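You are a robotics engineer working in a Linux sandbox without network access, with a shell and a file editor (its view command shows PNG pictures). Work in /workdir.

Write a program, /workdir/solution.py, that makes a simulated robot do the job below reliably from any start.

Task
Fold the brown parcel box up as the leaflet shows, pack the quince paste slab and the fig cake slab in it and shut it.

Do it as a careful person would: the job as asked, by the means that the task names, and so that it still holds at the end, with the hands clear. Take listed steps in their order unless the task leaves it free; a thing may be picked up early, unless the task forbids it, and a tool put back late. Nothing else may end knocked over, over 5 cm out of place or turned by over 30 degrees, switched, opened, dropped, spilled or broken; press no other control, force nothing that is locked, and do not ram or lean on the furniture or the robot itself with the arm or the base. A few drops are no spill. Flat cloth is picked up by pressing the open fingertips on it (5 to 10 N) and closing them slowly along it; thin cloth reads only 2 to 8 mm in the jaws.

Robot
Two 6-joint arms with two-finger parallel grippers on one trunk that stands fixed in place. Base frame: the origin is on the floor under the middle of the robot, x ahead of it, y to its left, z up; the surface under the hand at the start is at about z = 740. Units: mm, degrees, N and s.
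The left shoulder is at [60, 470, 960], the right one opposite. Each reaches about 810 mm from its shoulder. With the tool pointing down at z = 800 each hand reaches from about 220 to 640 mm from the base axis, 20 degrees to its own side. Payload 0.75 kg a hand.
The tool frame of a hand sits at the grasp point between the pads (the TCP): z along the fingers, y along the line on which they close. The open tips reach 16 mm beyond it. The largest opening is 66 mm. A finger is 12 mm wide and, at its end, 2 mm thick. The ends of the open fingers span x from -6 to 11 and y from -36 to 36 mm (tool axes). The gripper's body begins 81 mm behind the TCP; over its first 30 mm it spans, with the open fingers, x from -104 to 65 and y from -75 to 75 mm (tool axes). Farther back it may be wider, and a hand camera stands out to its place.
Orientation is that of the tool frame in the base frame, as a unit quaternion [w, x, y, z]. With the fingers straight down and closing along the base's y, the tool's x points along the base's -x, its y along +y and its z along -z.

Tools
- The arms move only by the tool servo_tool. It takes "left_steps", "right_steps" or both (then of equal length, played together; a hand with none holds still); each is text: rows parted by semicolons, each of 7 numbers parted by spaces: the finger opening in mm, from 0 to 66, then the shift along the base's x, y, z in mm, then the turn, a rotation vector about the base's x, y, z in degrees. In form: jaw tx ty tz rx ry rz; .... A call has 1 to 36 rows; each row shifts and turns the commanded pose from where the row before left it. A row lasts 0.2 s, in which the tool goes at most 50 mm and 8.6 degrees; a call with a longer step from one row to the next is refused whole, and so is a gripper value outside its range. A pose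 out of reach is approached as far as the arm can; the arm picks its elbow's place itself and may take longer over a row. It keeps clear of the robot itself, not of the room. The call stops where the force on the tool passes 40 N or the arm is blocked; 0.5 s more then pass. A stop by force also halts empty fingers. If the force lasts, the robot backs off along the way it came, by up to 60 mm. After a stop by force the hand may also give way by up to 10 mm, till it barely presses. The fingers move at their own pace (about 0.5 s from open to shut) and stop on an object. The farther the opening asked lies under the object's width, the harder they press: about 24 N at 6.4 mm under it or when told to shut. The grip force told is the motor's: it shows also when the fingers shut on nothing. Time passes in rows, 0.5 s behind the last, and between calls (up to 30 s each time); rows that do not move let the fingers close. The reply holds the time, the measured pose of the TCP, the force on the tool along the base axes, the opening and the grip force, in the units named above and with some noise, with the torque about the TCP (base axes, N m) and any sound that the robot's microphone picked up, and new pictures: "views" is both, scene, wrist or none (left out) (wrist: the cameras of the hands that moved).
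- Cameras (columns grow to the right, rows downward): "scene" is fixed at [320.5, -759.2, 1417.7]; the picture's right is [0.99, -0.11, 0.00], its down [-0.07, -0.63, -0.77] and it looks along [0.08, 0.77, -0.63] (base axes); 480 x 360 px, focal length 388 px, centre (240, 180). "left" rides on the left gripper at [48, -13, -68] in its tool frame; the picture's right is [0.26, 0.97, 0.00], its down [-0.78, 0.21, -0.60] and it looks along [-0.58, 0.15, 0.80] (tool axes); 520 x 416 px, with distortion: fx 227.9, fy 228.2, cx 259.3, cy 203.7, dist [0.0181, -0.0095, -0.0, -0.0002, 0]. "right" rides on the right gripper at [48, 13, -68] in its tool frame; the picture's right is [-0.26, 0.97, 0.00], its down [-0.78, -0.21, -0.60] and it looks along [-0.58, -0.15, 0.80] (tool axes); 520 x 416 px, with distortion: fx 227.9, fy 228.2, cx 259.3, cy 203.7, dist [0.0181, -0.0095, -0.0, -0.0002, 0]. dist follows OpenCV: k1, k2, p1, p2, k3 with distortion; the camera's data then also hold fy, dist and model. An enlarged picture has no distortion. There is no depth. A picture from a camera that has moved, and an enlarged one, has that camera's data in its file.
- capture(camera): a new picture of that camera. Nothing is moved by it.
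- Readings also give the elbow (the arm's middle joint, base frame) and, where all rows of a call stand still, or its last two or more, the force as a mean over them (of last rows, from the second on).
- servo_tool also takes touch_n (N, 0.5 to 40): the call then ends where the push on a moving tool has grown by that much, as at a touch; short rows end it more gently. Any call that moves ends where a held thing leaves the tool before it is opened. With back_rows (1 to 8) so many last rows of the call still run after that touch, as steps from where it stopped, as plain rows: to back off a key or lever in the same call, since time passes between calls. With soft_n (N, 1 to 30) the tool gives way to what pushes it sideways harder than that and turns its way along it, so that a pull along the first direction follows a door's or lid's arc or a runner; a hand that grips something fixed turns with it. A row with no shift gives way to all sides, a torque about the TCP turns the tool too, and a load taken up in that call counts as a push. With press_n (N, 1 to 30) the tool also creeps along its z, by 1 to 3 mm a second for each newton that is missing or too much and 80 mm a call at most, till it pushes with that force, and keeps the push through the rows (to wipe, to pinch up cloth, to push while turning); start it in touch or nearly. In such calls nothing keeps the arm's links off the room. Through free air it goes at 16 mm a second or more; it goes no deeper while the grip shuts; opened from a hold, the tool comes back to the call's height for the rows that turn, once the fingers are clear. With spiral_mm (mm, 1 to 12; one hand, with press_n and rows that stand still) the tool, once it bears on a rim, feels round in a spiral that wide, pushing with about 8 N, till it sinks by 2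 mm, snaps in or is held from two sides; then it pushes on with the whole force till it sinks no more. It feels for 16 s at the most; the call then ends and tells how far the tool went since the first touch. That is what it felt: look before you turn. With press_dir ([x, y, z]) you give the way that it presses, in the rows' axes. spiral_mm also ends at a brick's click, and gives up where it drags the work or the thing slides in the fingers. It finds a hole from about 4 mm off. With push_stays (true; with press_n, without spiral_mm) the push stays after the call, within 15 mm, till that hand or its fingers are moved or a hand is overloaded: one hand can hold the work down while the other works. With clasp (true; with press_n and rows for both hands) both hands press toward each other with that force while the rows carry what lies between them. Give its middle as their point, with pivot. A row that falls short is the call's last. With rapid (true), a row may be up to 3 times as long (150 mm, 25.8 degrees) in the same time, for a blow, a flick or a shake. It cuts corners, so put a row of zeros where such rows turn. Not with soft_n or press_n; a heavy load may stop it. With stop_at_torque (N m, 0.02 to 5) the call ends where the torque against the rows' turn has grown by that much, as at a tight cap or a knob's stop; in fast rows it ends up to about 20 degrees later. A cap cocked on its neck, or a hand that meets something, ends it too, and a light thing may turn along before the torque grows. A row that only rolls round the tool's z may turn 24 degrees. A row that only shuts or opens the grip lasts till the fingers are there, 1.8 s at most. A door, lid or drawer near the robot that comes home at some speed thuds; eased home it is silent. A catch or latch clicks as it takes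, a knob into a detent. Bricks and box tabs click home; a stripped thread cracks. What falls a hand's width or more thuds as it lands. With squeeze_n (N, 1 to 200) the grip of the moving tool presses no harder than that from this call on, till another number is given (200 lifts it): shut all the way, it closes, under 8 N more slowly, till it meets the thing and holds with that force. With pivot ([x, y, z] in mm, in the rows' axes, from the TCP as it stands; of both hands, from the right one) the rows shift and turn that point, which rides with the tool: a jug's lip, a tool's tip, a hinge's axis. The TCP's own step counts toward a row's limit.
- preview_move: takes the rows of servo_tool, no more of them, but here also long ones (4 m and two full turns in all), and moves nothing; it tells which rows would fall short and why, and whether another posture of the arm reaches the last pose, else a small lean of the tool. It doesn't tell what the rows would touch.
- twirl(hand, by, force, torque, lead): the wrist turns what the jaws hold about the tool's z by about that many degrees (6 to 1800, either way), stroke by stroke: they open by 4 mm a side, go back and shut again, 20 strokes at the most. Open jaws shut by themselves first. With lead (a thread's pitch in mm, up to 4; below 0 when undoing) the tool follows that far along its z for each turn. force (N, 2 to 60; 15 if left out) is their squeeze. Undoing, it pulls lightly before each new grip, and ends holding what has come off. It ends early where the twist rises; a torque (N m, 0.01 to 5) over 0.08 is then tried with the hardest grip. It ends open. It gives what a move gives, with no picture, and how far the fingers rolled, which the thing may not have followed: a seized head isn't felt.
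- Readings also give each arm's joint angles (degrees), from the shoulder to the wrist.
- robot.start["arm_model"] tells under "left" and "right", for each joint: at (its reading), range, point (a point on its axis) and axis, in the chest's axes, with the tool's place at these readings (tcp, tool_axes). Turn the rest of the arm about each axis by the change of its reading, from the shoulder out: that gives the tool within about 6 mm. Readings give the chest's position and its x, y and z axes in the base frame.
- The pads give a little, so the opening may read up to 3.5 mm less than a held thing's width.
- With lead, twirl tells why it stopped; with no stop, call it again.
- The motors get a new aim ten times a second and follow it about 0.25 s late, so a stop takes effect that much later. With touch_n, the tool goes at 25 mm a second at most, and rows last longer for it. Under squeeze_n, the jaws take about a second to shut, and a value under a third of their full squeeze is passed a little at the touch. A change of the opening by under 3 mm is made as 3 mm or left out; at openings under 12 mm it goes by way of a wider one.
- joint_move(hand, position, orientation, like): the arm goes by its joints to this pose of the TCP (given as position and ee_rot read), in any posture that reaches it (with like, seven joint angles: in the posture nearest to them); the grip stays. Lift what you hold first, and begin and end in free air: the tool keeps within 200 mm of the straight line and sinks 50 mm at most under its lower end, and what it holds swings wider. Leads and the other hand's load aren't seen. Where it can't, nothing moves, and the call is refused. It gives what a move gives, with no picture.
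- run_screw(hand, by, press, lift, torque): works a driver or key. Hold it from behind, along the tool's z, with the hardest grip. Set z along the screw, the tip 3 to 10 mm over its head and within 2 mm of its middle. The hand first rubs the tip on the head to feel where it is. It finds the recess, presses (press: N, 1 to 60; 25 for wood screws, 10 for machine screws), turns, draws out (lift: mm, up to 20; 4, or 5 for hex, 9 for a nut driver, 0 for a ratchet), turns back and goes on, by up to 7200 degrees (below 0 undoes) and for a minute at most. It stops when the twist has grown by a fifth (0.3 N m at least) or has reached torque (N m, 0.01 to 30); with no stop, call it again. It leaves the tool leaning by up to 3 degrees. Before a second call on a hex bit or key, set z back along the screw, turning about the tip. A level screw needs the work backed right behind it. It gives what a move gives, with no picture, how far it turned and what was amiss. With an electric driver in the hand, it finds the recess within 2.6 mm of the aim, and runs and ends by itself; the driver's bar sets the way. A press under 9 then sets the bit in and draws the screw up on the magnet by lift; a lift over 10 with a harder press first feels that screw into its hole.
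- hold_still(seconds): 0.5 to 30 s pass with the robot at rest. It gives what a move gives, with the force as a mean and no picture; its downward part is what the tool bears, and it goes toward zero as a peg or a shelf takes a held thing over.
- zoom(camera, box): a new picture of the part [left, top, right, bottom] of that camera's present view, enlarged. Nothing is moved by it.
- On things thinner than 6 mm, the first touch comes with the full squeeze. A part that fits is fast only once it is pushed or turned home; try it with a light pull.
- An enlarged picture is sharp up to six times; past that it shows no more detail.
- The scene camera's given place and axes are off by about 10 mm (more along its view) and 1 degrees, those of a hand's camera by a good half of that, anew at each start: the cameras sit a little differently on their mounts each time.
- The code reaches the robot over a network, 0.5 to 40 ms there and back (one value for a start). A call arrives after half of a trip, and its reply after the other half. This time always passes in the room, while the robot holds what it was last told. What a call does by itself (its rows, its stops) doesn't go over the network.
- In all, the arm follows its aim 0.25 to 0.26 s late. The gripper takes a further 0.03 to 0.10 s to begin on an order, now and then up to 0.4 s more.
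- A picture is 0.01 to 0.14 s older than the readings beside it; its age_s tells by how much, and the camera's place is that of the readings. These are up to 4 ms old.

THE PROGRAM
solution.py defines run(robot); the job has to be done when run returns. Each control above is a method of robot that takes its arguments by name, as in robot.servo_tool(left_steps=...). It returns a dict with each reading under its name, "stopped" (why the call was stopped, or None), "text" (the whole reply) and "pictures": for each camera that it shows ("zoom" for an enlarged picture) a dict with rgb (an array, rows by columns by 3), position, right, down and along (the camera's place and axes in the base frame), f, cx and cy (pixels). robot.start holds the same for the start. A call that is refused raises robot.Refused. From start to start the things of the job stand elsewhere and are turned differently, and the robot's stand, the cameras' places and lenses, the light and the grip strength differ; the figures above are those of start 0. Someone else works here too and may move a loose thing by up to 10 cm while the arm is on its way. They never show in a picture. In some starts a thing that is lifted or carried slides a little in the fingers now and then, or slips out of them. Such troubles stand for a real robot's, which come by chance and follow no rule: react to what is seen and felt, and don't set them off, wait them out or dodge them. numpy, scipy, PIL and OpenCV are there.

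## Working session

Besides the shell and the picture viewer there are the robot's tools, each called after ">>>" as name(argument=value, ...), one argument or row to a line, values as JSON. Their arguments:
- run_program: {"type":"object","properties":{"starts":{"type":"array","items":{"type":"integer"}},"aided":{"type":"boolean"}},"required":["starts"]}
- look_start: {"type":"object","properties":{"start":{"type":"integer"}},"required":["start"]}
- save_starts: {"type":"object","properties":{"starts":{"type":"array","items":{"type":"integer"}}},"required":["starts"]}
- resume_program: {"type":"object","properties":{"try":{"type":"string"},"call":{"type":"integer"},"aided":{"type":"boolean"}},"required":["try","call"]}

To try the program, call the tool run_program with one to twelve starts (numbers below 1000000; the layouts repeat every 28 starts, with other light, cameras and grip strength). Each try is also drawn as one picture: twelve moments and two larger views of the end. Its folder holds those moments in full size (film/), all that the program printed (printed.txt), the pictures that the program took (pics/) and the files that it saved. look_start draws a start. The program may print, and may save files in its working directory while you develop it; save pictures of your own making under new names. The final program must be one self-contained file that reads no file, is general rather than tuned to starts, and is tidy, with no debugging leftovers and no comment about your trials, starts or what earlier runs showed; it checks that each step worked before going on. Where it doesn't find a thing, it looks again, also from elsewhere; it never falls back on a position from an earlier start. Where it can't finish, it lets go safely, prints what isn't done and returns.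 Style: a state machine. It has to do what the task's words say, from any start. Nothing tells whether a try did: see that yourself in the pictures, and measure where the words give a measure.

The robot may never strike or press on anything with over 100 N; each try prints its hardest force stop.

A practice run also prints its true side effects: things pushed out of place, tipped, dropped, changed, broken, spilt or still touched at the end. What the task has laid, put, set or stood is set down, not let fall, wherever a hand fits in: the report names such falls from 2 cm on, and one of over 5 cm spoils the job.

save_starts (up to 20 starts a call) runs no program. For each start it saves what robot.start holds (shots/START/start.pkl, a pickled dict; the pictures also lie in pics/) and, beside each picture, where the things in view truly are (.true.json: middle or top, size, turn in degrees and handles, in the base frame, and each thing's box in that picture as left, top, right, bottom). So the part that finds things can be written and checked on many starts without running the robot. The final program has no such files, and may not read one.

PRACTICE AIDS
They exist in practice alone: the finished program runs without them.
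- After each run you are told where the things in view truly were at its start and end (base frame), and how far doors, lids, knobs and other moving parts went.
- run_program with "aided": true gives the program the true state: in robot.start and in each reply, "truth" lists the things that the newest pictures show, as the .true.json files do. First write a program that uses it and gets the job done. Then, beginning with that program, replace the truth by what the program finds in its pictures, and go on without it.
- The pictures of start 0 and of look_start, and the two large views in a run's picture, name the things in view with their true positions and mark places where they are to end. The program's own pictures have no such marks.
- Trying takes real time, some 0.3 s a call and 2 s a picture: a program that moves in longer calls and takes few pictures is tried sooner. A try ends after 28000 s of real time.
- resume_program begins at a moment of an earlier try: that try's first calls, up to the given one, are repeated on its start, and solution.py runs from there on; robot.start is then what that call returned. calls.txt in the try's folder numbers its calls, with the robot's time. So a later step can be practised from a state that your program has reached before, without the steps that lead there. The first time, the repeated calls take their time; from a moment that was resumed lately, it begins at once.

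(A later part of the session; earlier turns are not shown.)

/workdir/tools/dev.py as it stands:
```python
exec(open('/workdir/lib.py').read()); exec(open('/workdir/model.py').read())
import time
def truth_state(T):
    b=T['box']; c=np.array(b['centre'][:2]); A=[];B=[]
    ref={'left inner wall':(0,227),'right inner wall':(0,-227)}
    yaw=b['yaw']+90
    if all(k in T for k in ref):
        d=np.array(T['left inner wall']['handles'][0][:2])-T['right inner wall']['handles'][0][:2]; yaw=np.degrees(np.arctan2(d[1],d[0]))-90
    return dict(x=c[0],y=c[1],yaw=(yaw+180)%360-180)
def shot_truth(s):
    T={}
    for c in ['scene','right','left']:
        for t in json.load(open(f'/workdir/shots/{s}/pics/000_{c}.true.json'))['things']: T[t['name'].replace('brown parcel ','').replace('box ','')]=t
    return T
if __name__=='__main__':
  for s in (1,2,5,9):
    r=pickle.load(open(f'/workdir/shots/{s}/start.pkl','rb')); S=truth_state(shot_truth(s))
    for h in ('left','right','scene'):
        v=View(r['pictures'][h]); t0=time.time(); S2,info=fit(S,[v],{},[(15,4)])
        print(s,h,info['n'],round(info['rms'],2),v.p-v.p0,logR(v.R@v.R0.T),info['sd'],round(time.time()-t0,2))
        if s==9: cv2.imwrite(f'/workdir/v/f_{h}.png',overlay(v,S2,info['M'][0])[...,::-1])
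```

>>> resume_program(
  try="017_start0",
  call=9,
  aided=true,
)

```text
start 0: the program ran to its end; ended at 150 s after 76 calls; force stops 0; side effects: none; picture: runs/032_start0/film.png
truly, at the start (base frame, mm): brown parcel box middle [331.0, 38.0, 741.0], turned -89.0 degrees; quince paste slab middle [463.0, 295.0, 750.0], turned -106.0 degrees; brown parcel box inside top [335.0, 38.0, 743.0], turned -89.0 degrees; fig cake slab middle [377.0, -335.0, 750.0], turned -114.0 degrees; brown parcel box left back ear middle [416.0, 160.0, 741.0], turned to 0.0 degrees (shut 90.0, open 0.0); brown parcel box right wall top middle [334.0, -129.0, 741.0], turned to 0.0 degrees (shut 90.0, open 0.0); brown parcel box right inner wall middle [335.0, -164.0, 741.0], turned to 0.0 degrees (shut 90.0, open 0.0); brown parcel box left wall top middle [327.0, 205.0, 741.0], turned to 0.0 degrees (shut 90.0, open 0.0); brown parcel box left inner wall middle [326.0, 240.0, 741.0], turned to 0.0 degrees (shut 90.0, open 0.0); brown parcel box right outer wall middle [334.0, -93.0, 741.0], turned to -0.0 degrees (shut 90.0, open 0.0); brown parcel box left outer wall middle [328.0, 169.0, 741.0], turned to -0.0 degrees (shut 90.0, open 0.0); brown parcel box right front ear middle [246.0, -84.0, 741.0], turned to -0.0 degrees (shut 90.0, open 0.0); brown parcel box left lid wing middle [505.0, 153.0, 741.0], turned to 0.0 degrees (shut 90.0, open 0.0); brown parcel box right back ear middle [421.0, -80.0, 741.0], turned to 0.0 degrees (shut 90.0, open 0.0); brown parcel box left front ear middle [241.0, 156.0, 741.0], turned to -0.0 degrees (shut 90.0, open 0.0); brown parcel box back wall middle [420.0, 40.0, 741.0], turned to -0.0 degrees (shut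 90.0, open 0.0)
truly, at the end (base frame, mm): brown parcel box middle [338.0, 8.0, 742.0], turned -89.0 degrees; quince paste slab middle [463.0, 295.0, 750.0], turned -106.0 degrees; brown parcel box inside top [342.0, 8.0, 743.0], turned -89.0 degrees; fig cake slab middle [377.0, -335.0, 750.0], turned -114.0 degrees; brown parcel box left back ear middle [425.0, 106.0, 767.0], turned to 85.3 degrees (shut 90.0, open 0.0); brown parcel box right back ear middle [427.0, -88.0, 766.0], turned to 84.2 degrees (shut 90.0, open 0.0); brown parcel box back wall middle [427.0, 9.0, 741.0], turned to 0.0 degrees (shut 90.0, open 0.0); brown parcel box lid middle [515.0, 10.0, 742.0], turned to 0.0 degrees (shut 90.0, open 0.0); brown parcel box right lid wing middle [516.0, -101.0, 742.0], turned to 0.0 degrees (shut 90.0, open 0.0); brown parcel box left lid wing middle [514.0, 121.0, 742.0], turned to 0.0 degrees (shut 90.0, open 0.0); brown parcel box right outer wall middle [340.0, -123.0, 742.0], turned to 0.1 degrees (shut 90.0, open 0.0); brown parcel box left outer wall middle [337.0, 139.0, 742.0], turned to 0.1 degrees (shut 90.0, open 0.0); brown parcel box right wall top middle [340.0, -159.0, 742.0], turned to -0.2 degrees (shut 90.0, open 0.0); brown parcel box left inner wall middle [336.0, 178.0, 775.0], turned to 81.1 degrees (shut 90.0, open 0.0); brown parcel box left wall top middle [336.0, 175.0, 742.0], turned to 9.5 degrees (shut 90.0, open 0.0); brown parcel box right inner wall middle [340.0, -194.0, 742.0], turned to -0.1 degrees (shut 90.0, open 0.0)
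truly, parts that move: brown parcel box left back ear turns from 90 (shut) to 0 (open) degrees: 0 at the start, 0 to 165.6 on the way, 85.3 at the end; brown parcel box right wall top turns from 90 (shut) to 0 (open) degrees: 0 at the start, -0.2 to 0.1 on the way, -0.2 at the end; brown parcel box right inner wall turns from 90 (shut) to 0 (open) degrees: 0 at the start, -0.1 to 0 on the way, -0.1 at the end; brown parcel box left wall top turns from 90 (shut) to 0 (open) degrees: 0 at the start, -0.7 to 25.8 on the way, 9.5 at the end; brown parcel box left inner wall turns from 90 (shut) to 0 (open) degrees: 0 at the start, 0 to 154.1 on the way, 81.1 at the end; brown parcel box right outer wall turns from 90 (shut) to 0 (open) degrees: -0 at the start, -0 to 0.2 on the way, 0.1 at the end; brown parcel box left outer wall turns from 90 (shut) to 0 (open) degrees: -0 at the start, -0 to 0.1 on the way, 0.1 at the end; brown parcel box right front ear turns from 90 (shut) to 0 (open) degrees: -0 at the start, -0 to -0 on the way, 0 at the end
   look 260 x=326.6~0.8 y=6.1~0.7 yaw=0.4~0.2 T[324,6,742 y1 t0] 
   look 117 x=328.0~1.3 y=10.1~1.0 yaw=-0.3~0.3 T[327,10,741 y0 t0] 
   down [ 0.1  0.4 -0.4] [-3.   3.7  3.8]
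   in [ 1.7 -0.5 -1.6] [-2.5  5.5  5.3] 53.2 2.4
   up [1.6 5.8 0.3] [-2.4  9.3  1.9] 47.7
   look 120 x=328.6~1.2 y=8.5~0.9 yaw=-0.4~0.3 li=13.3~1.1 T[328,8,741 y0 t0] li=14
#31 peak [1.7 1.3 1.9] [-4.  8.  9.] 32.1 T[328,8,741 y0 t0] li=154 lt=26
   look 150 x=330.2~1.2 y=7.3~0.8 yaw=-0.1~0.3 li=91.2~0.5 T[328,9,741 y0 t0] li=81 lt=10
   look 104 x=331.6~1.1 y=9.5~1.0 yaw=-0.1~0.3 T[329,10,742 y0 t0] li=81 lt=10
   down [-0.8  0.1  0. ] [ 1.2 -1.4  2.1]
   in [-0.6  0.9 -2. ] [-3.9  7.   5.4] 48.9 1.9
   up [ 4.3  7.4 -0.1] [-4.9 11.7  6.3] 46.3
   look 110 x=334.8~1.0 y=11.4~1.0 yaw=-1.3~0.3 lbe=22.3~1.7 T[332,12,742 y-1 t0] lbe=22 li=81 lt=10
#49 peak [ 2.1  0.4 -1.7] [-4.  5.  3.] 33.3 T[332,12,742 y-1 t0] lbe=166 li=81 lt=10
   look 114 x=335.4~1.0 y=11.6~1.1 yaw=-1.2~0.3 lbe=86.2~0.6 T[332,12,742 y-1 t0] lbe=86 li=81 lt=10
   look 108 x=334.7~1.3 y=5.8~1.1 yaw=-1.0~0.3 T[333,6,741 y-1 t0] lbe=86 li=81 lt=10
   down [-1.3 -0.8  0.1] [0.4 0.9 2.6]
   in [-1.8 -0.6 -1.2] [ 0.3 -4.7  4.3] 52.4 3.3
   up [ 0.1 -0.3 -2.1] [ 0.  -0.4 -4.4] 33.0
   look 117 x=336.2~1.2 y=8.8~0.9 yaw=-0.7~0.3 ri=0.1~1.3 T[334,9,741 y-1 t0] lbe=85 li=81 lt=10
   look 110 x=338.3~1.2 y=7.2~1.0 yaw=-0.8~0.3 T[336,7,742 y-1 t0] lbe=85 li=81 lt=10
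   down [ 0.5 -1.7  0.1] [0.8 1.1 2.6]
   in [ 2.1 -0.6 -2.2] [-1.4 -5.7  5.2] 41.9 3.0
   up [  6.3 -15.8  -7.5] [ -4.7 -12.7   5.1] 40.5
   look 108 x=341.7~1.1 y=6.7~1.0 yaw=0.1~0.3 rbe=16.4~2.0 T[339,7,742 y0 t0] lbe=85 li=81 lt=10 rbe=16
#80 peak [ 0.9 -0.1  0.5] [-5. -6.  3.] 31.2 T[339,7,742 y0 t0] lbe=85 li=81 lt=10 rbe=162
   look 107 x=342.1~1.0 y=7.0~1.1 yaw=0.0~0.3 rbe=84.8~0.7 T[339,7,742 y0 t0] lbe=85 li=81 lt=10 rbe=84
#85  T[338,8,742 y1 t0] lbe=85 li=81 lt=10 rbe=84
```

```bash
cd /workdir && ls && ls runs | tail -5 && ls runs/032_start0 && wc -l src/*.py
```

```text
exp.py
exp2.py
kin.py
lib.py
lib0.py
model.py
pics
runs
shots
solution.py
src
start0
tools
v
028_start0
029_start0
030_start0
031_start0
032_start0
calls.txt
film
film.png
o016_left.jpg
o016_right.jpg
o021_left.jpg
o028_left.jpg
o033_left.jpg
o039_left.jpg
o046_left.jpg
o051_left.jpg
o057_right.jpg
o064_right.jpg
o070_right.jpg
o077_right.jpg
o082_right.jpg
pics
printed.txt
solution.py
state_83_prefolded.pkl
   55 src/a_math.py
   80 src/b_box.py
  162 src/c_vision.py
  216 src/d_arms.py
   69 src/dev.py
  181 src/e_job.py
  763 total
```

```bash
cd /workdir && cat src/a_math.py src/b_box.py src/d_arms.py
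```

```text
import cv2
import numpy as np
from scipy.spatial.transform import Rotation

TABLE = 740.0
HANDS = ('left', 'right')
SIDE = {'left': 1, 'right': -1}
TIP = np.array([3.5, 0.0, 16.5])  # middle of the fingertips' ends, from the TCP, in tool axes
UP = np.array([0.0, 0.0, 1.0])


def unit(v):
    v = np.asarray(v, float)
    return v / np.linalg.norm(v)


def sind(a):
    return np.sin(np.radians(a))


def cosd(a):
    return np.cos(np.radians(a))


def rotv(v):
    """Rotation matrix of a rotation vector in degrees."""
    return cv2.Rodrigues(np.radians(np.asarray(v, float)))[0]


def log_rot(R):
    """Rotation vector, in degrees, of a rotation matrix."""
    return np.degrees(Rotation.from_matrix(R).as_rotvec())


def quat_rot(q):
    return Rotation.from_quat([q[1], q[2], q[3], q[0]]).as_matrix()


def frame(z, x=None, y=None):
    """Tool axes with the given z, and x or y as near as can be to the one given."""
    z = unit(z)
    if x is not None:
        x = unit(np.asarray(x, float) - z * np.dot(x, z))
        y = np.cross(z, x)
    else:
        y = unit(np.asarray(y, float) - z * np.dot(y, z))
        x = np.cross(y, z)
    return np.column_stack([x, y, z])


def nearest_rotation(M):
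    U, _, V = np.linalg.svd(M)
    return U @ V


# ---------------------------------------------------------------- the box
# Box axes: origin under the middle of the floor panel, u toward the lid, v to the left, z up.
# A box state is a dict of x, y, yaw and the angle of each crease (0 is flat).

def mirrored(points):
    return list(points) + [(u, -v) for u, v in points[::-1]]


def cut_blank():
    """Panel name -> (parent, point on its crease, crease axis, outline on the flat blank)."""
    panels = {
        'base': (None, None, None, mirrored([(-56.5, 98.2), (56.5, 98.2)])),
        'front': ('base', (-56.5, 0), (0, 1),
                  mirrored([(-111, 3), (-114, 8), (-121.4, 10.8), (-121.4, 95), (-56.5, 95)])),
        'back': ('base', (56.5, 0), (0, -1), mirrored([(56.5, 95), (121.6, 95)])),
        'lid': ('back', (121.6, 0), (0, -1), mirrored([(121.6, 87.6), (231.6, 87.6)])),
        'flap': ('lid', (231.4, 0), (0, -1),
                 mirrored([(231.6, 82.5), (272.4, 82.4), (282.1, 79.7), (288.3, 72.1), (290.4, 61.7)])),
    }
    ear = [(59.6, 95), (59.8, 143.5), (63.3, 146.9), (103.8, 146.8), (117.6, 122.3), (119.3, 95)]
    outer = [(-57, 98.2), (-58.3, 102), (-58.3, 163.3), (58.3, 163.3), (58.3, 102), (57, 98.2)]
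    top = [(-54, 163.3), (-53.7, 170.1), (53.7, 170.1), (54, 163.3)]
    half = [(-53.7, 170.1), (-50.9, 231.8), (-40.4, 231.8), (-39, 234.6), (-20.8, 234.6), (-19.4, 231.8)]
    inner = half + [(-u, v) for u, v in half[::-1]]
    wing = [(124.4, 87.6), (126.1, 98.2), (131.1, 109.1), (140.6, 120.6), (153.8, 131.8), (170.9, 142.6),
            (205.4, 142.8), (224.9, 87.6)]
    for side, s in SIDE.items():
        for name, parent, crease, points in (
                ('outer', 'base', 98.2, outer), ('top', side + ' outer', 163.3, top),
                ('inner', side + ' top', 170.1, inner), ('front ear', 'front', 95, [(-u, v) for u, v in ear[::-1]]),
                ('back ear', 'back', 95, ear), ('wing', 'lid', 87.2, wing)):
            panels[f'{side} {name}'] = (parent, (0, s * crease), (s, 0), [(u, s * v) for u, v in points[::s]])
    return panels


PANELS = cut_blank()
NAMES = list(PANELS)
CARD = 3.0


def placed(box):
    """Panel name -> (R, t), which carries a point of the flat blank to its place in the room."""
    out = {}
    for name, (parent, at, axis, _) in PANELS.items():
        if parent is None:
            out[name] = (rotv([0, 0, box['yaw']]), np.array([box['x'], box['y'], TABLE]))
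        else:
            R, t = out[parent]
            Q = rotv(np.array([*axis, 0.0]) * box.get(name, 0))
            pivot = np.array([*at, CARD / 2])
            out[name] = (R @ Q, t + R @ (pivot - Q @ pivot))
    return out


def edge_samples(step=5.0):
    rows = []
    for i, name in enumerate(NAMES):
        points = np.array(PANELS[name][3], float)
        for a, b in zip(points, np.roll(points, -1, 0)):
            n = int(round(np.linalg.norm(b - a) / step))
            rows += [(i, *(a + (b - a) * (j + 0.5) / n), *unit(b - a)) for j in range(n)]
    rows = np.array(rows)
    return rows[:, 0].astype(int), rows[:, 1:3], rows[:, 3:5]


EDGE_PANEL, EDGE_AT, EDGE_DIR = edge_samples()


def to_room(places, panel, points):
    R = np.array([places[n][0] for n in NAMES])[panel]
    t = np.array([places[n][1] for n in NAMES])[panel]
    return np.einsum('nij,nj->ni', R, points) + t


def outline(places, name, z):
    points = np.array(PANELS[name][3], float)
    R, t = places[name]
    return np.c_[points, np.full(len(points), z)] @ R.T + t


# ---------------------------------------------------------------- moving

JOINTS = [0, 1, 3, 4, 5, 6]
DEAD_BAND = np.array([0.22, 0.9, 0.45, 0.12, 0.2, 0.15])


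class Arm:
    """Kinematics of one arm from the robot's own model."""

    def __init__(self, model, chest):
        self.at = np.array(model['at'])[JOINTS]
        self.range = np.array(model['range'])[JOINTS]
        self.points = np.array(model['point'])[JOINTS] + chest
        self.axes = np.array([unit(model['axis'][i]) for i in JOINTS])
        self.tcp = np.array(model['tcp']) + chest
        self.tool = nearest_rotation(np.array(model['tool_axes']).T)

    def forward(self, q, jacobian=False):
        R, t, axes, points = np.eye(3), np.zeros(3), [], []
        for axis, point, turn in zip(self.axes, self.points, q - self.at):
            axes.append(R @ axis)
            points.append(R @ point + t)
            Q = rotv(axis * turn)
            R, t = R @ Q, R @ (point - Q @ point) + t
        p, R = R @ self.tcp + t, R @ self.tool
        if not jacobian:
            return p, R
        return p, R, np.hstack([np.radians(np.cross(axes, p - np.array(points))), axes]).T

    def inverse(self, p, R, q):
        weight = np.array([1, 1, 1, 3, 3, 3.0])
        for _ in range(60):
            now, axes, J = self.forward(q, True)
            error = np.r_[p - now, log_rot(R @ axes.T)] * weight
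            if np.linalg.norm(error) < 0.02:
                break
            J = J * weight[:, None]
            step = np.linalg.solve(J.T @ J + 0.01 * np.eye(6), J.T @ error)
            q = np.clip(q + step * min(1, 15 / np.abs(step).max()), self.range[:, 0], self.range[:, 1])
        return q, np.linalg.norm(error)


class Hand:
    """One hand. Poses are those of the point midway between the fingertips, corrected by the calibration:
    tip and axes are where it is, aim and R where it was last sent."""

    def __init__(self, name, start):
        self.name = name
        self.arm = Arm(start['arm_model'][name], np.array(start['chest position'], float))
        self.offset, self.mount = np.zeros(6), np.zeros(6)
        self.lag = np.zeros(6)
        self.jaw = min(66, round(start[name + '_opening']))
        self.read(start)
        self.sync()

    def read(self, reply):
        self.told = (np.array(reply[self.name + '_position'], float), quat_rot(reply[self.name + '_ee_rot']))
        self.joints = self.arm.inverse(*self.told, np.array(reply[self.name + '_joint angles'])[JOINTS])[0]
        p, self.axes = self.arm.forward(self.joints + self.offset)
        self.tip = p + self.axes @ TIP
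        self.force = np.array(reply[self.name + '_ft_force'])
        self.opening = reply[self.name + '_opening']

    def sync(self):
        """Take the place where the hand has come to rest as its aim."""
        self.q, self.aim, self.R = self.joints, self.tip, self.axes
        self.command = self.arm.forward(self.q + self.lag)

    def ease(self, direction, part):
        """Let go of the push on what the hand touches, and take up part of the dead band toward a direction."""
        self.q, self.aim, self.R = self.joints, self.tip, self.axes
        turn = np.linalg.solve(self.arm.forward(self.q, True)[2], np.r_[direction, 0, 0, 0])
        self.lag = part * DEAD_BAND * np.clip(turn / 0.05, -1, 1)

    def path(self, way, mm, deg):
        """Cut way points (tip, axes, jaw; None keeps the last) into steps of at most mm and deg."""
        p, R, jaw = self.aim, self.R, self.jaw
        steps = []
        for point in way:
            q, Q, opening = (*point, None, None)[:3]
            q = p if q is None else np.asarray(q, float)
            Q = R if Q is None else Q
            jaw = jaw if opening is None else opening
            turn = log_rot(Q @ R.T)
            n = int(max(1, np.ceil(np.linalg.norm(q - p) / mm), np.ceil(np.linalg.norm(turn) / deg)))
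            steps += [(p + (q - p) * i / n, rotv(turn * i / n) @ R, jaw) for i in range(1, n + 1)]
            p, R = q, Q
        return steps

    def rows(self, steps):
        """Servo rows for the steps. Each joint is led by its dead band in the way that it last turned."""
        rows = []
        for tip, R, jaw in steps:
            q, miss = self.arm.inverse(tip - R @ TIP, R, self.q + self.offset)
            q = q - self.offset
            watch(self, q, miss, tip)  # DEV
            self.lag = np.clip(self.lag + (q - self.q) * DEAD_BAND / 0.08, -DEAD_BAND, DEAD_BAND)
            p, Q = self.arm.forward(q + self.lag)
            shift, turn = p - self.command[0], log_rot(Q @ self.command[1].T)
            part = 1 / max(1, np.linalg.norm(shift) / 49, np.linalg.norm(turn) / 8.5)
            rows.append(' '.join(f'{value:.3f}' for value in (jaw, *(part * shift), *(part * turn))))
            self.command = (self.command[0] + part * shift, rotv(part * turn) @ self.command[1])
            self.q, self.aim, self.R, self.jaw = q, tip, R, jaw
        return ';'.join(rows)

    def posture(self, tip, R, flipped):
        """Joint angles for a pose, with the wrist bent the usual way or the other."""
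        best = (np.inf, None)
        for roll in (-130, -45, 45, 130):
            for twist in (-120, 0, 120):
                seed = np.array([35, 30, 110, roll, -50 if flipped else 50, twist], float)
                q, miss = self.arm.inverse(tip - R @ TIP, R, seed)
                best = min(best, (miss + 100 * ((q[4] < 0) != flipped), q), key=lambda pair: pair[0])
                if best[0] < 0.1:
                    return best[1]
        return best[1]

    def camera_pose(self, view, offset, mount):
        p, R = self.arm.forward(view.joints + offset)
        return R @ rotv(mount[3:]) @ view.in_tool[0], p + R @ (view.in_tool[1] + mount[:3])


class Rig:
    """Both hands and the cameras."""

    def __init__(self, robot):
        self.robot = robot
        self.reply = robot.start
        self.hands = {name: Hand(name, robot.start) for name in HANDS}
        self.scene_shift = np.zeros(6)

    def take(self, reply):
        self.reply = reply
        for hand in self.hands.values():
            hand.read(reply)

    def move(self, ways, mm=30, deg=6, free=False, **options):
        """Run way points for one or both hands. False if the robot stopped on the way."""
        paths = {name: self.hands[name].path(way, mm, deg) for name, way in ways.items()}
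        count = max(len(path) for path in paths.values())
        for path in paths.values():
            path += [path[-1]] * (count - len(path))
        for i in range(0, count, 36):
            rows = {name + '_steps': self.hands[name].rows(path[i:i + 36]) for name, path in paths.items()}
            self.take(self.robot.servo_tool(**rows, **options))
            remark(self)  # DEV
            if self.reply['stopped']:
                for hand in self.hands.values():
                    hand.lag = np.zeros(6)
                    hand.sync()
                return False
        if free:
            for name in paths:
                self.hands[name].sync()
        return True

    def swing(self, name, tip, R, flipped):
        """Go to a pose through free air by the joints, with the wrist bent the usual way or the other."""
        hand = self.hands[name]
        q = hand.posture(tip, R, flipped) - hand.offset
        p, Q = hand.arm.forward(q)
        x, y, z, w = Rotation.from_matrix(Q).as_quat()
        self.take(self.robot.joint_move(hand=name, position=p.tolist(), orientation=[w, x, y, z],
                                        like=np.insert(q, 2, 0).tolist()))
        remark(self)  # DEV
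        hand.lag = np.zeros(6)
        hand.sync()

    def view(self, camera, picture=None):
        """A view from that camera, placed by the calibration."""
        if picture is None:
            reply = self.robot.capture(camera=camera)
            note_truth(reply)  # DEV
            picture = reply['pictures'][camera]
        view = View(picture, camera)
        if camera in HANDS:
            hand = self.hands[camera]
            p, R = hand.told
            view.joints, view.in_tool = hand.joints, (R.T @ view.R, R.T @ (view.p - p))
            view.R, view.p = hand.camera_pose(view, hand.offset, hand.mount)
        else:
            view.R, view.p = rotv(self.scene_shift[3:]) @ view.R, view.p + self.scene_shift[:3]
        return view

    def calibrate(self, box, views):
        """Find joint offsets, camera mounts and the blank's place from views already matched to the blank.

        Returns the blank's place and the worst view's median misfit in pixels."""
        arm_sigma = [1, 0.5, 0.5, 2, 2, 2] + [6] * 3 + [0.5] * 3
        sigma = np.array([50, 50, 20] + arm_sigma * 2 + [12] * 3 + [1] * 3)

        def state(x):
            return {'x': box['x'] + x[0], 'y': box['y'] + x[1], 'yaw': box['yaw'] + x[2]}

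        def misfits(x):
            places, out = placed(state(x)), []
            for v in views:
                if v.camera in HANDS:
                    own = x[3 + 12 * HANDS.index(v.camera):]
                    pose = self.hands[v.camera].camera_pose(v, own[:6], own[6:12])
                else:
                    pose = rotv(x[30:33]) @ v.told[0], v.told[1] + x[27:30]
                out.append(v.misfit(places, v.matches, pose))
            return out

        x = np.zeros(len(sigma))
        for width in (8, 2, 0.8):
            x, _ = robust_step(lambda x: np.concatenate(misfits(x)), x, sigma, width)
        for i, hand in enumerate(self.hands.values()):
            hand.offset, hand.mount = x[3 + 12 * i:][:6], x[9 + 12 * i:][:6]
            hand.read(self.reply)
            hand.sync()
        self.scene_shift = x[27:33]
        return state(x), max(np.median(np.abs(m)) for m in misfits(x))
```

```bash
cd /workdir && cat src/e_job.py src/dev.py exp.py tools/build.py
```

```text
# ---------------------------------------------------------------- the job

def lean(hand, toward_u=0.0, outward=0.0, spin=0.0):
    """Tool axes pointing down, the wrist leaning ahead and to its own side; at spin 0 the camera faces the robot."""
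    s = SIDE[hand]
    back = np.array([sind(toward_u), s * sind(outward), np.sqrt(1 - sind(toward_u) ** 2 - sind(outward) ** 2)])
    return frame(-back, x=[-cosd(spin), s * sind(spin), 0])


def astride(inward, R, jaw=66):
    """From the outer fingertip to the middle between the tips."""
    return jaw / 2 * np.sign(R[:, 1] @ inward) * R[:, 1]


class Fold:
    """A panel that turns up from the table about a level crease."""

    def __init__(self, crease, inward, length):
        self.crease, self.inward, self.length = crease, inward, length

    def at(self, angle, radius=None, side=0):
        """Point in the panel (side 0) or on its outer face (side 1), at its edge unless a radius is given."""
        radial = sind(angle) * UP - cosd(angle) * self.inward
        outer = -cosd(angle) * UP - sind(angle) * self.inward
        return self.crease + (self.length if radius is None else radius) * radial + side * CARD / 2 * outer


STILL = (None,)
SURVEY = (((-50, 150, 250), (0, 0, 0)), ((-10, 150, 150), (0, 20, 0)), ((50, 160, 120), (20, 38, 0)),
          ((30, 150, 120), (10, 25, 50)), ((60, 150, 140), (0, 0, 95)), ((60, 150, 150), (-22, 0, 45)),
          ((0, 150, 150), (0, 10, -40)), ((-30, 190, 240), (0, 0, 10)))


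class Job:
    def __init__(self, robot):
        self.rig = Rig(robot)
        self.hands = self.rig.hands
        self.box = None

    def survey(self):
        """Look at the flat blank from several sides and calibrate the arms and cameras on it."""
        rig = self.rig
        views = [rig.view(c, rig.reply['pictures'][c]) for c in (*HANDS, 'scene')]
        box = search_blank(views)
        box, _, _ = fit_box(box, views, {'x': 30, 'y': 30, 'yaw': 5}, (12, 2.5), (30, 24, 16, 10))
        kept = []
        for (dx, dy, z), angles in SURVEY:
            rig.move({h: [([box['x'] + dx, box['y'] + SIDE[h] * dy, TABLE + z], lean(h, *angles), 66), STILL, STILL]
                      for h in HANDS}, mm=40, deg=7.5, free=True, views='wrist')
            kept += [rig.view(h, rig.reply['pictures'][h]) for h in HANDS]
        kept.append(rig.view('scene'))
        counts = [fit_box(box, [v], {}, (15, 4), (36, 30, 24, 16, 10, 6, 4, 3))[2] for v in kept]
        print(counts)  # DEV
        self.box, worst = rig.calibrate(box, [v for v, n in zip(kept, counts) if n > 60])
        print('worst', worst)  # DEV
        return kept

    # -- places and simple moves

    @property
    def axes(self):
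        return rotv([0, 0, self.box['yaw']])

    def at(self, u, v, z):
        return self.axes @ [u, v, z] + [self.box['x'], self.box['y'], TABLE]

    def on_panel(self, name, u, v, z, **angles):
        """Room place of a point of the flat blank, and the panel's turn, with some creases at other angles."""
        R, t = placed({**self.box, **angles})[name]
        return R @ [u, v, z] + t, R

    def lean(self, name, *angles):
        return self.axes @ lean(name, *angles)

    def way_to(self, name, tip, R, jaw, height):
        """Way points up to a height over the table, across, and down to a pose; a long spin goes the way the wrist can."""
        hand = self.hands[name]
        start, end = (np.r_[p[:2], max(p[2], TABLE + height)] for p in (hand.aim, tip))
        first, last = ((np.degrees(np.arctan2(SIDE[name] * Q[1, 0], -Q[0, 0])) + 115) % 360 - 115 for Q in (hand.R, R))
        middle = [((start + end) / 2, lean(name, 0, 10, (first + last) / 2))] if abs(last - first) > 120 else []
        return [(start,), *middle, (end, R, jaw), (tip,), STILL]

    def travel(self, name, tip, R, jaw, height=110):
        self.rig.move({name: self.way_to(name, tip, R, jaw, height)}, mm=40, deg=8, free=True, squeeze_n=200)

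    def hold(self, name, u, v, R, force=10, height=110):
        """Pin the card to the table with the shut fingertips."""
        self.travel(name, self.at(u, v, 18), R, 0, height)
        self.rig.move({name: [(self.at(u, v, CARD + 1), R)]}, mm=6)
        self.rig.move({name: [STILL] * 4}, press_n=force, press_dir=[0, 0, -1], push_stays=True)

    def lift_off(self, *names, height=80):
        for name in names:
            self.hands[name].sync()
        self.rig.move({name: [(self.hands[name].aim + 15 * UP,), (self.hands[name].aim + height * UP,)] for name in names},
                      mm=20, free=True)

    def drag(self, goal):
        """Slide the flat blank to a new place under both hands."""
        rig, start = self.rig, dict(self.box)

        def both(z):
            return {h: (self.at(0, SIDE[h] * 130, z), lean(h, 0, 15, 30), 0) for h in HANDS}

        rig.move({h: [both(90)[h], both(18)[h]] for h in HANDS}, free=True)
        rig.move({h: [both(CARD + 1)[h]] for h in HANDS}, mm=6)
        rig.move({h: [STILL] * 3 for h in HANDS}, press_n=3, press_dir=[0, 0, -1])
        ways = {h: [] for h in HANDS}
        steps = int(2 + max(np.hypot(goal['x'] - start['x'], goal['y'] - start['y']) / 8, abs(goal['yaw'] - start['yaw']) / 2.5))
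        for part in np.linspace(0, 1, steps)[1:]:
            self.box = {key: start[key] + part * (goal[key] - start[key]) for key in goal}
            for h in HANDS:
                ways[h].append(both(CARD + 1)[h])
        rig.move(ways, press_n=3, press_dir=[0, 0, -1])
        self.lift_off(*HANDS, height=150)

    def scoop(self, name, fold, R, angle=50, jaw=66, height=90):
        """Give a flat panel a first bend: the outer finger lands beside its edge, the grip keeps it pressed on the
        edge, and the hand lifts it round its crease."""
        rig, hand = self.rig, self.hands[name]
        shift = astride(fold.inward, R, jaw) + (5 * abs(R[2, 0]) - CARD / 2 + 0.3) * UP
        start = fold.at(0) + shift - 4 * fold.inward
        self.travel(name, start + 15 * UP, R, jaw, height)
        rig.move({name: [(start + 4 * UP, R), STILL]}, mm=5, free=True)
        rig.move({name: [(start, R)]}, mm=2)
        print('   down', self.axes.T @ (hand.tip - hand.aim), hand.force)  # DEV
        rig.move({name: [(None, None, 0), STILL]}, squeeze_n=4)
        finger = hand.tip - astride(fold.inward, R, hand.opening)
        print('   in', self.axes.T @ (finger - fold.at(0)), hand.force, hand.opening, rig.reply[name + '_gripper_force'])  # DEV
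        shift = start - fold.at(0)
        rig.move({name: [(fold.at(a) + shift + 3 * fold.inward * min(1, a / 8),) for a in (1, 2, 4, 8, *range(14, angle + 1, 6))]}, mm=8)
        print('   up', self.axes.T @ (hand.tip - hand.aim), hand.force, hand.opening)  # DEV
        rig.move({name: [(None, None, jaw), STILL, (hand.aim - 12 * fold.inward + 30 * UP,), STILL]}, free=True)

    def fold_over(self, name, fold, R, rest, peak, depth=15):
        """Get the outer finger under a bent panel's edge, push the panel round to the peak and ease it back."""
        rig, hand, along = self.rig, self.hands[name], R[:, 2]
        flush = np.degrees(np.arctan2(-along[2], along @ fold.inward))
        first = min(depth, (fold.at(rest, side=1)[2] - TABLE - 4) / -along[2])

        def place(a, gap=0.0, height=0.0, jaw=None):
            deep = np.interp(a, [rest + 15, max(flush, rest + 16)], [first, depth])
            finger = fold.at(a, side=1) + deep * along if a < flush else fold.at(a, fold.length - deep, 1)
            jaw = jaw or np.interp(a, [80, 120], [66, 32])
            return finger + astride(fold.inward, R, jaw) - gap * fold.inward + height * UP, R, jaw

        rig.move({name: [place(rest, 13, 55), place(rest, 13, 8), STILL]}, free=True)
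        way = [place(rest, 13), place(rest, 3)]
        way += [place(a, np.interp(a, [rest, rest + 40], [3, 0])) for a in np.arange(rest + 5, peak - 4, 8)]
        rig.move({name: way + [place(peak), STILL]}, mm=9, squeeze_n=10)
        peek(self, name, 'peak')  # DEV
        way = [place(a, jaw=32) for a in np.arange(peak - 10, 84, -14)]
        rig.move({name: way + [place(82, jaw=32), place(82, 0, 30, 32), place(82, 10, 60), STILL]}, mm=15, free=True)

    def raise_back(self, name, start, end=91.0):
        """Pinch that hand's back ear and swing the back wall up by it."""
        rig, hand, s = self.rig, self.hands[name], SIDE[name]

        def grip(a, back=0.0):
            R = self.lean(name, np.interp(a, [0, 45, 90], [15, -12, -30]), 0, 180)
            ear = self.box.get(f'{name} back ear', 90) if a == start else 90
            return self.on_panel(f'{name} back ear', 91.5, s * 128, 1.5, back=a, **{f'{name} back ear': ear})[0] - back * R[:, 2], R

        self.travel(name, *grip(start, 45), 36, 150)
        rig.move({name: [grip(start), STILL]}, mm=15)
        rig.move({name: [(None, None, 0), STILL]}, squeeze_n=15)
        peek(self, name, 'pinched')  # DEV
        rig.move({name: [grip(a) for a in np.linspace(start, end, int((end - start) / 7) + 2)[1:]] + [STILL]}, mm=8)
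        peek(self, name, 'raised')  # DEV
        return grip

    def look(self, cameras=HANDS, free=None, spread=6):
        """Update the box's place, and the creases named in free, from new pictures."""
        views = [self.rig.view(c) for c in cameras]
        free = {'x': spread, 'y': spread, 'yaw': spread / 3, **(free or {})}
        box, left_over, count = fit_box(self.box, views, free, (0.7, 0.25))
        print('   look', count, ' '.join(f'{short(k)}={box[k]:.1f}~{left_over[k]:.1f}' for k in free), truth_line())  # DEV
        for v in views:  # DEV
            cv2.imwrite(f'o{self.rig.robot.n:03d}_{v.camera}.jpg', overlay(v, box)[..., ::-1])  # DEV
        self.box = box
        return left_over
import pickle, base64, sys
np.set_printoptions(precision=1,suppress=True,linewidth=220)
TRUTH={}; FRESH={}
RENAME={'front wall':'front','back wall':'back','tuck flap':'flap'}
def tname(n):
    n=n.replace('brown parcel box ','').replace('brown parcel ','').replace('lid wing','wing').replace('wall top','top').replace('outer wall','outer').replace('inner wall','inner')
    return RENAME.get(n,n)
def note_truth(reply):
    d={tname(t['name']):t for t in reply.get('truth',[])}; FRESH.update(d); TRUTH.update(d)
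def short(n): return ''.join(w[0] for w in n.split()) if ' ' in n else n
def truth_line():
    if 'box' not in TRUTH: return ''
    b=TRUTH['box']; s=f"T[{b['centre'][0]:.0f},{b['centre'][1]:.0f},{b['centre'][2]:.0f} y{b['yaw']+90:.0f} t{b['tilt']:.0f}] "+' '.join(f"{short(n)}={t['now']:.0f}" for n,t in sorted(FRESH.items()) if 'now' in t and abs(t['now'])>1.5)
    FRESH.clear(); return s
def true_box():
    b=TRUTH['box']; return {'x':b['centre'][0],'y':b['centre'][1],'yaw':b['yaw']+90,**{n:t['now'] for n,t in TRUTH.items() if 'now' in t}}
WARNED={}
def watch(hand,q,miss,tip):
    if miss>1: kind='REACH'
    elif np.abs(q-hand.q).max()>25 or abs(q[4])<11: kind='SINGULAR'
    else: return
    if not WARNED.get((kind,hand.name)): print(kind,hand.name,tip,round(miss,1),q.round(0))
    WARNED[kind,hand.name]=True
def remark(rig):
    WARNED.clear(); note_truth(rig.reply)
    extra=[l for l in rig.reply['text'].split('chest axes')[1].split('\n')[1:] if not l.startswith('stops so far') and l.strip()]
    if extra or rig.reply['stopped']: print('NOTE',rig.reply['stopped'],[e[:150] for e in extra])
def overlay(v,S,k=2):
    im=cv2.resize(v.rgb,None,fx=k,fy=k,interpolation=cv2.INTER_CUBIC); T=placed(S)
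    for n in NAMES:
        xy,z=v.project(outline(T,n,3))
        if z.min()>10: cv2.polylines(im,[np.round(((xy+.5)*k-.5)*8).astype(np.int32)],True,(0,255,0),1,cv2.LINE_AA,3)
    if hasattr(v,'matches'):
        for p in v.matches[2]: cv2.circle(im,tuple(np.round((p+.5)*k-.5).astype(int)),1,(255,0,255),-1)
    return im
class Counted:
    """Counts the robot calls, so that a saved state can be paired with a call number."""
    def __init__(s,robot,n=0): s._r=robot; s.n=n
    def __getattr__(s,k):
        a=getattr(s._r,k)
        if k in('start','Refused'): return a
        def f(*x,**kw):
            s.n+=1; return a(*x,**kw)
        return f
def save_state(job,tag):
    rig=job.rig; r,rep=rig.robot,rig.reply; rig.robot=None; rig.reply=None
    d={k:v for k,v in job.__dict__.items() if k not in('rig','hands','robot')}
    hands={n:{k:v for k,v in h.__dict__.items() if k!='arm'} for n,h in rig.hands.items()}
    arms={n:h.arm.__dict__ for n,h in rig.hands.items()}
    pickle.dump((d,hands,arms,{k:v for k,v in rig.__dict__.items() if k not in('hands','robot','reply')},dict(TRUTH),r.n),open(f'state_{r.n}_{tag}.pkl','wb'))
    rig.robot,rig.reply=r,rep
def load_state(cls,robot,blob):
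    d,hands,arms,rigd,T,n=pickle.loads(base64.b64decode(blob)); TRUTH.update(T)
    job=cls.__new__(cls); job.__dict__.update(d); rig=Rig.__new__(Rig); rig.__dict__.update(rigd); rig.robot=Counted(robot,n); rig.reply=robot.start; rig.hands={}
    for name in HANDS:
        h=Hand.__new__(Hand); h.__dict__.update(hands[name]); h.arm=Arm.__new__(Arm); h.arm.__dict__.update(arms[name]); rig.hands[name]=h
    job.rig=rig; job.hands=rig.hands
    for h in rig.hands.values(): h.read(robot.start)
    return job

def snap(job,tag='',w=230,at=None):
    rig=job.rig
    if not hasattr(rig,'cam'):
        v=rig.view('scene'); rig.cam=(v.R,v.p,v.f,v.centre)
    R,p,f,c=rig.cam; l=((np.array([job.box['x']+20,job.box['y'],790.]) if at is None else at)-p)@R; u,v=c+f*l[:2]/l[2]; k=w*f/l[2]
    r=rig.robot.zoom(camera='scene',box=[int(max(0,u-k)),int(max(0,v-.75*k)),int(min(480,u+k)),int(min(360,v+.75*k))]); note_truth(r)
    print(f"#{rig.robot.n} {tag}",truth_line(),' '.join(f"{n[0]}:e{h.tip-h.aim}F{h.force.round(0)}" for n,h in job.hands.items() if np.abs(h.tip-h.aim).max()>0.01))
def peek(job,name,tag=''):
    job.rig.view(name); h=job.hands[name]; print(f'#{job.rig.robot.n}',tag,job.axes.T@(h.tip-h.aim),h.force.round(0),h.opening,truth_line())
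def run(robot):
    job=load_state(Job,robot,STATE); rig=job.rig
    job.drag({'x':325,'y':0,'yaw':0}); job.look()
    for side,other in (('left','right'),('right','left')):
      s=SIDE[side]
      for u,vc,r,panel,peak in ((0,168,63.8,'inner',178),(88,95,52,'back ear',163))[::1]:
        panel=side+' '+panel
        job.travel(side,job.at(u,s*(vc+r-17),110),job.lean(side,0,8),66)
        job.hold(other,u,-s*35,job.lean(other,0,28,0)); job.look([side])
        F=lambda:Fold(job.at(u,s*vc,1.5),job.axes@[0,-s,0],r)
        job.scoop(side,F(),job.lean(side,0,8)); job.box[panel]=20; job.look([side],{panel:15})
        if job.box[panel]>8:
            job.fold_over(side,F(),job.lean(side,0,25),job.box[panel],peak); job.box[panel]=90; job.look([side],{panel:15})
        job.lift_off(other,height=100)
    save_state(job,'prefolded'); snap(job)
"""build.py exp.py [state.pkl]  -> solution.py (dev);  build.py final -> tidy solution.py"""
import sys,glob,base64
parts=sorted(glob.glob('/workdir/src/[a-y]_*.py'))
src=''.join(open(p).read() for p in parts)
if sys.argv[1]=='final':
    src+=open('/workdir/src/z_run.py').read()
    src=''.join(l for l in src.splitlines(True) if not l.rstrip().endswith('# DEV'))
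else:
    src+=open('/workdir/src/dev.py').read()
    src+='\nSTATE=%r\n'%(base64.b64encode(open(sys.argv[2],'rb').read()).decode() if len(sys.argv)>2 else None)
    src+=open(sys.argv[1]).read()
open('/workdir/solution.py','w').write(src); compile(src,'solution.py','exec')
```

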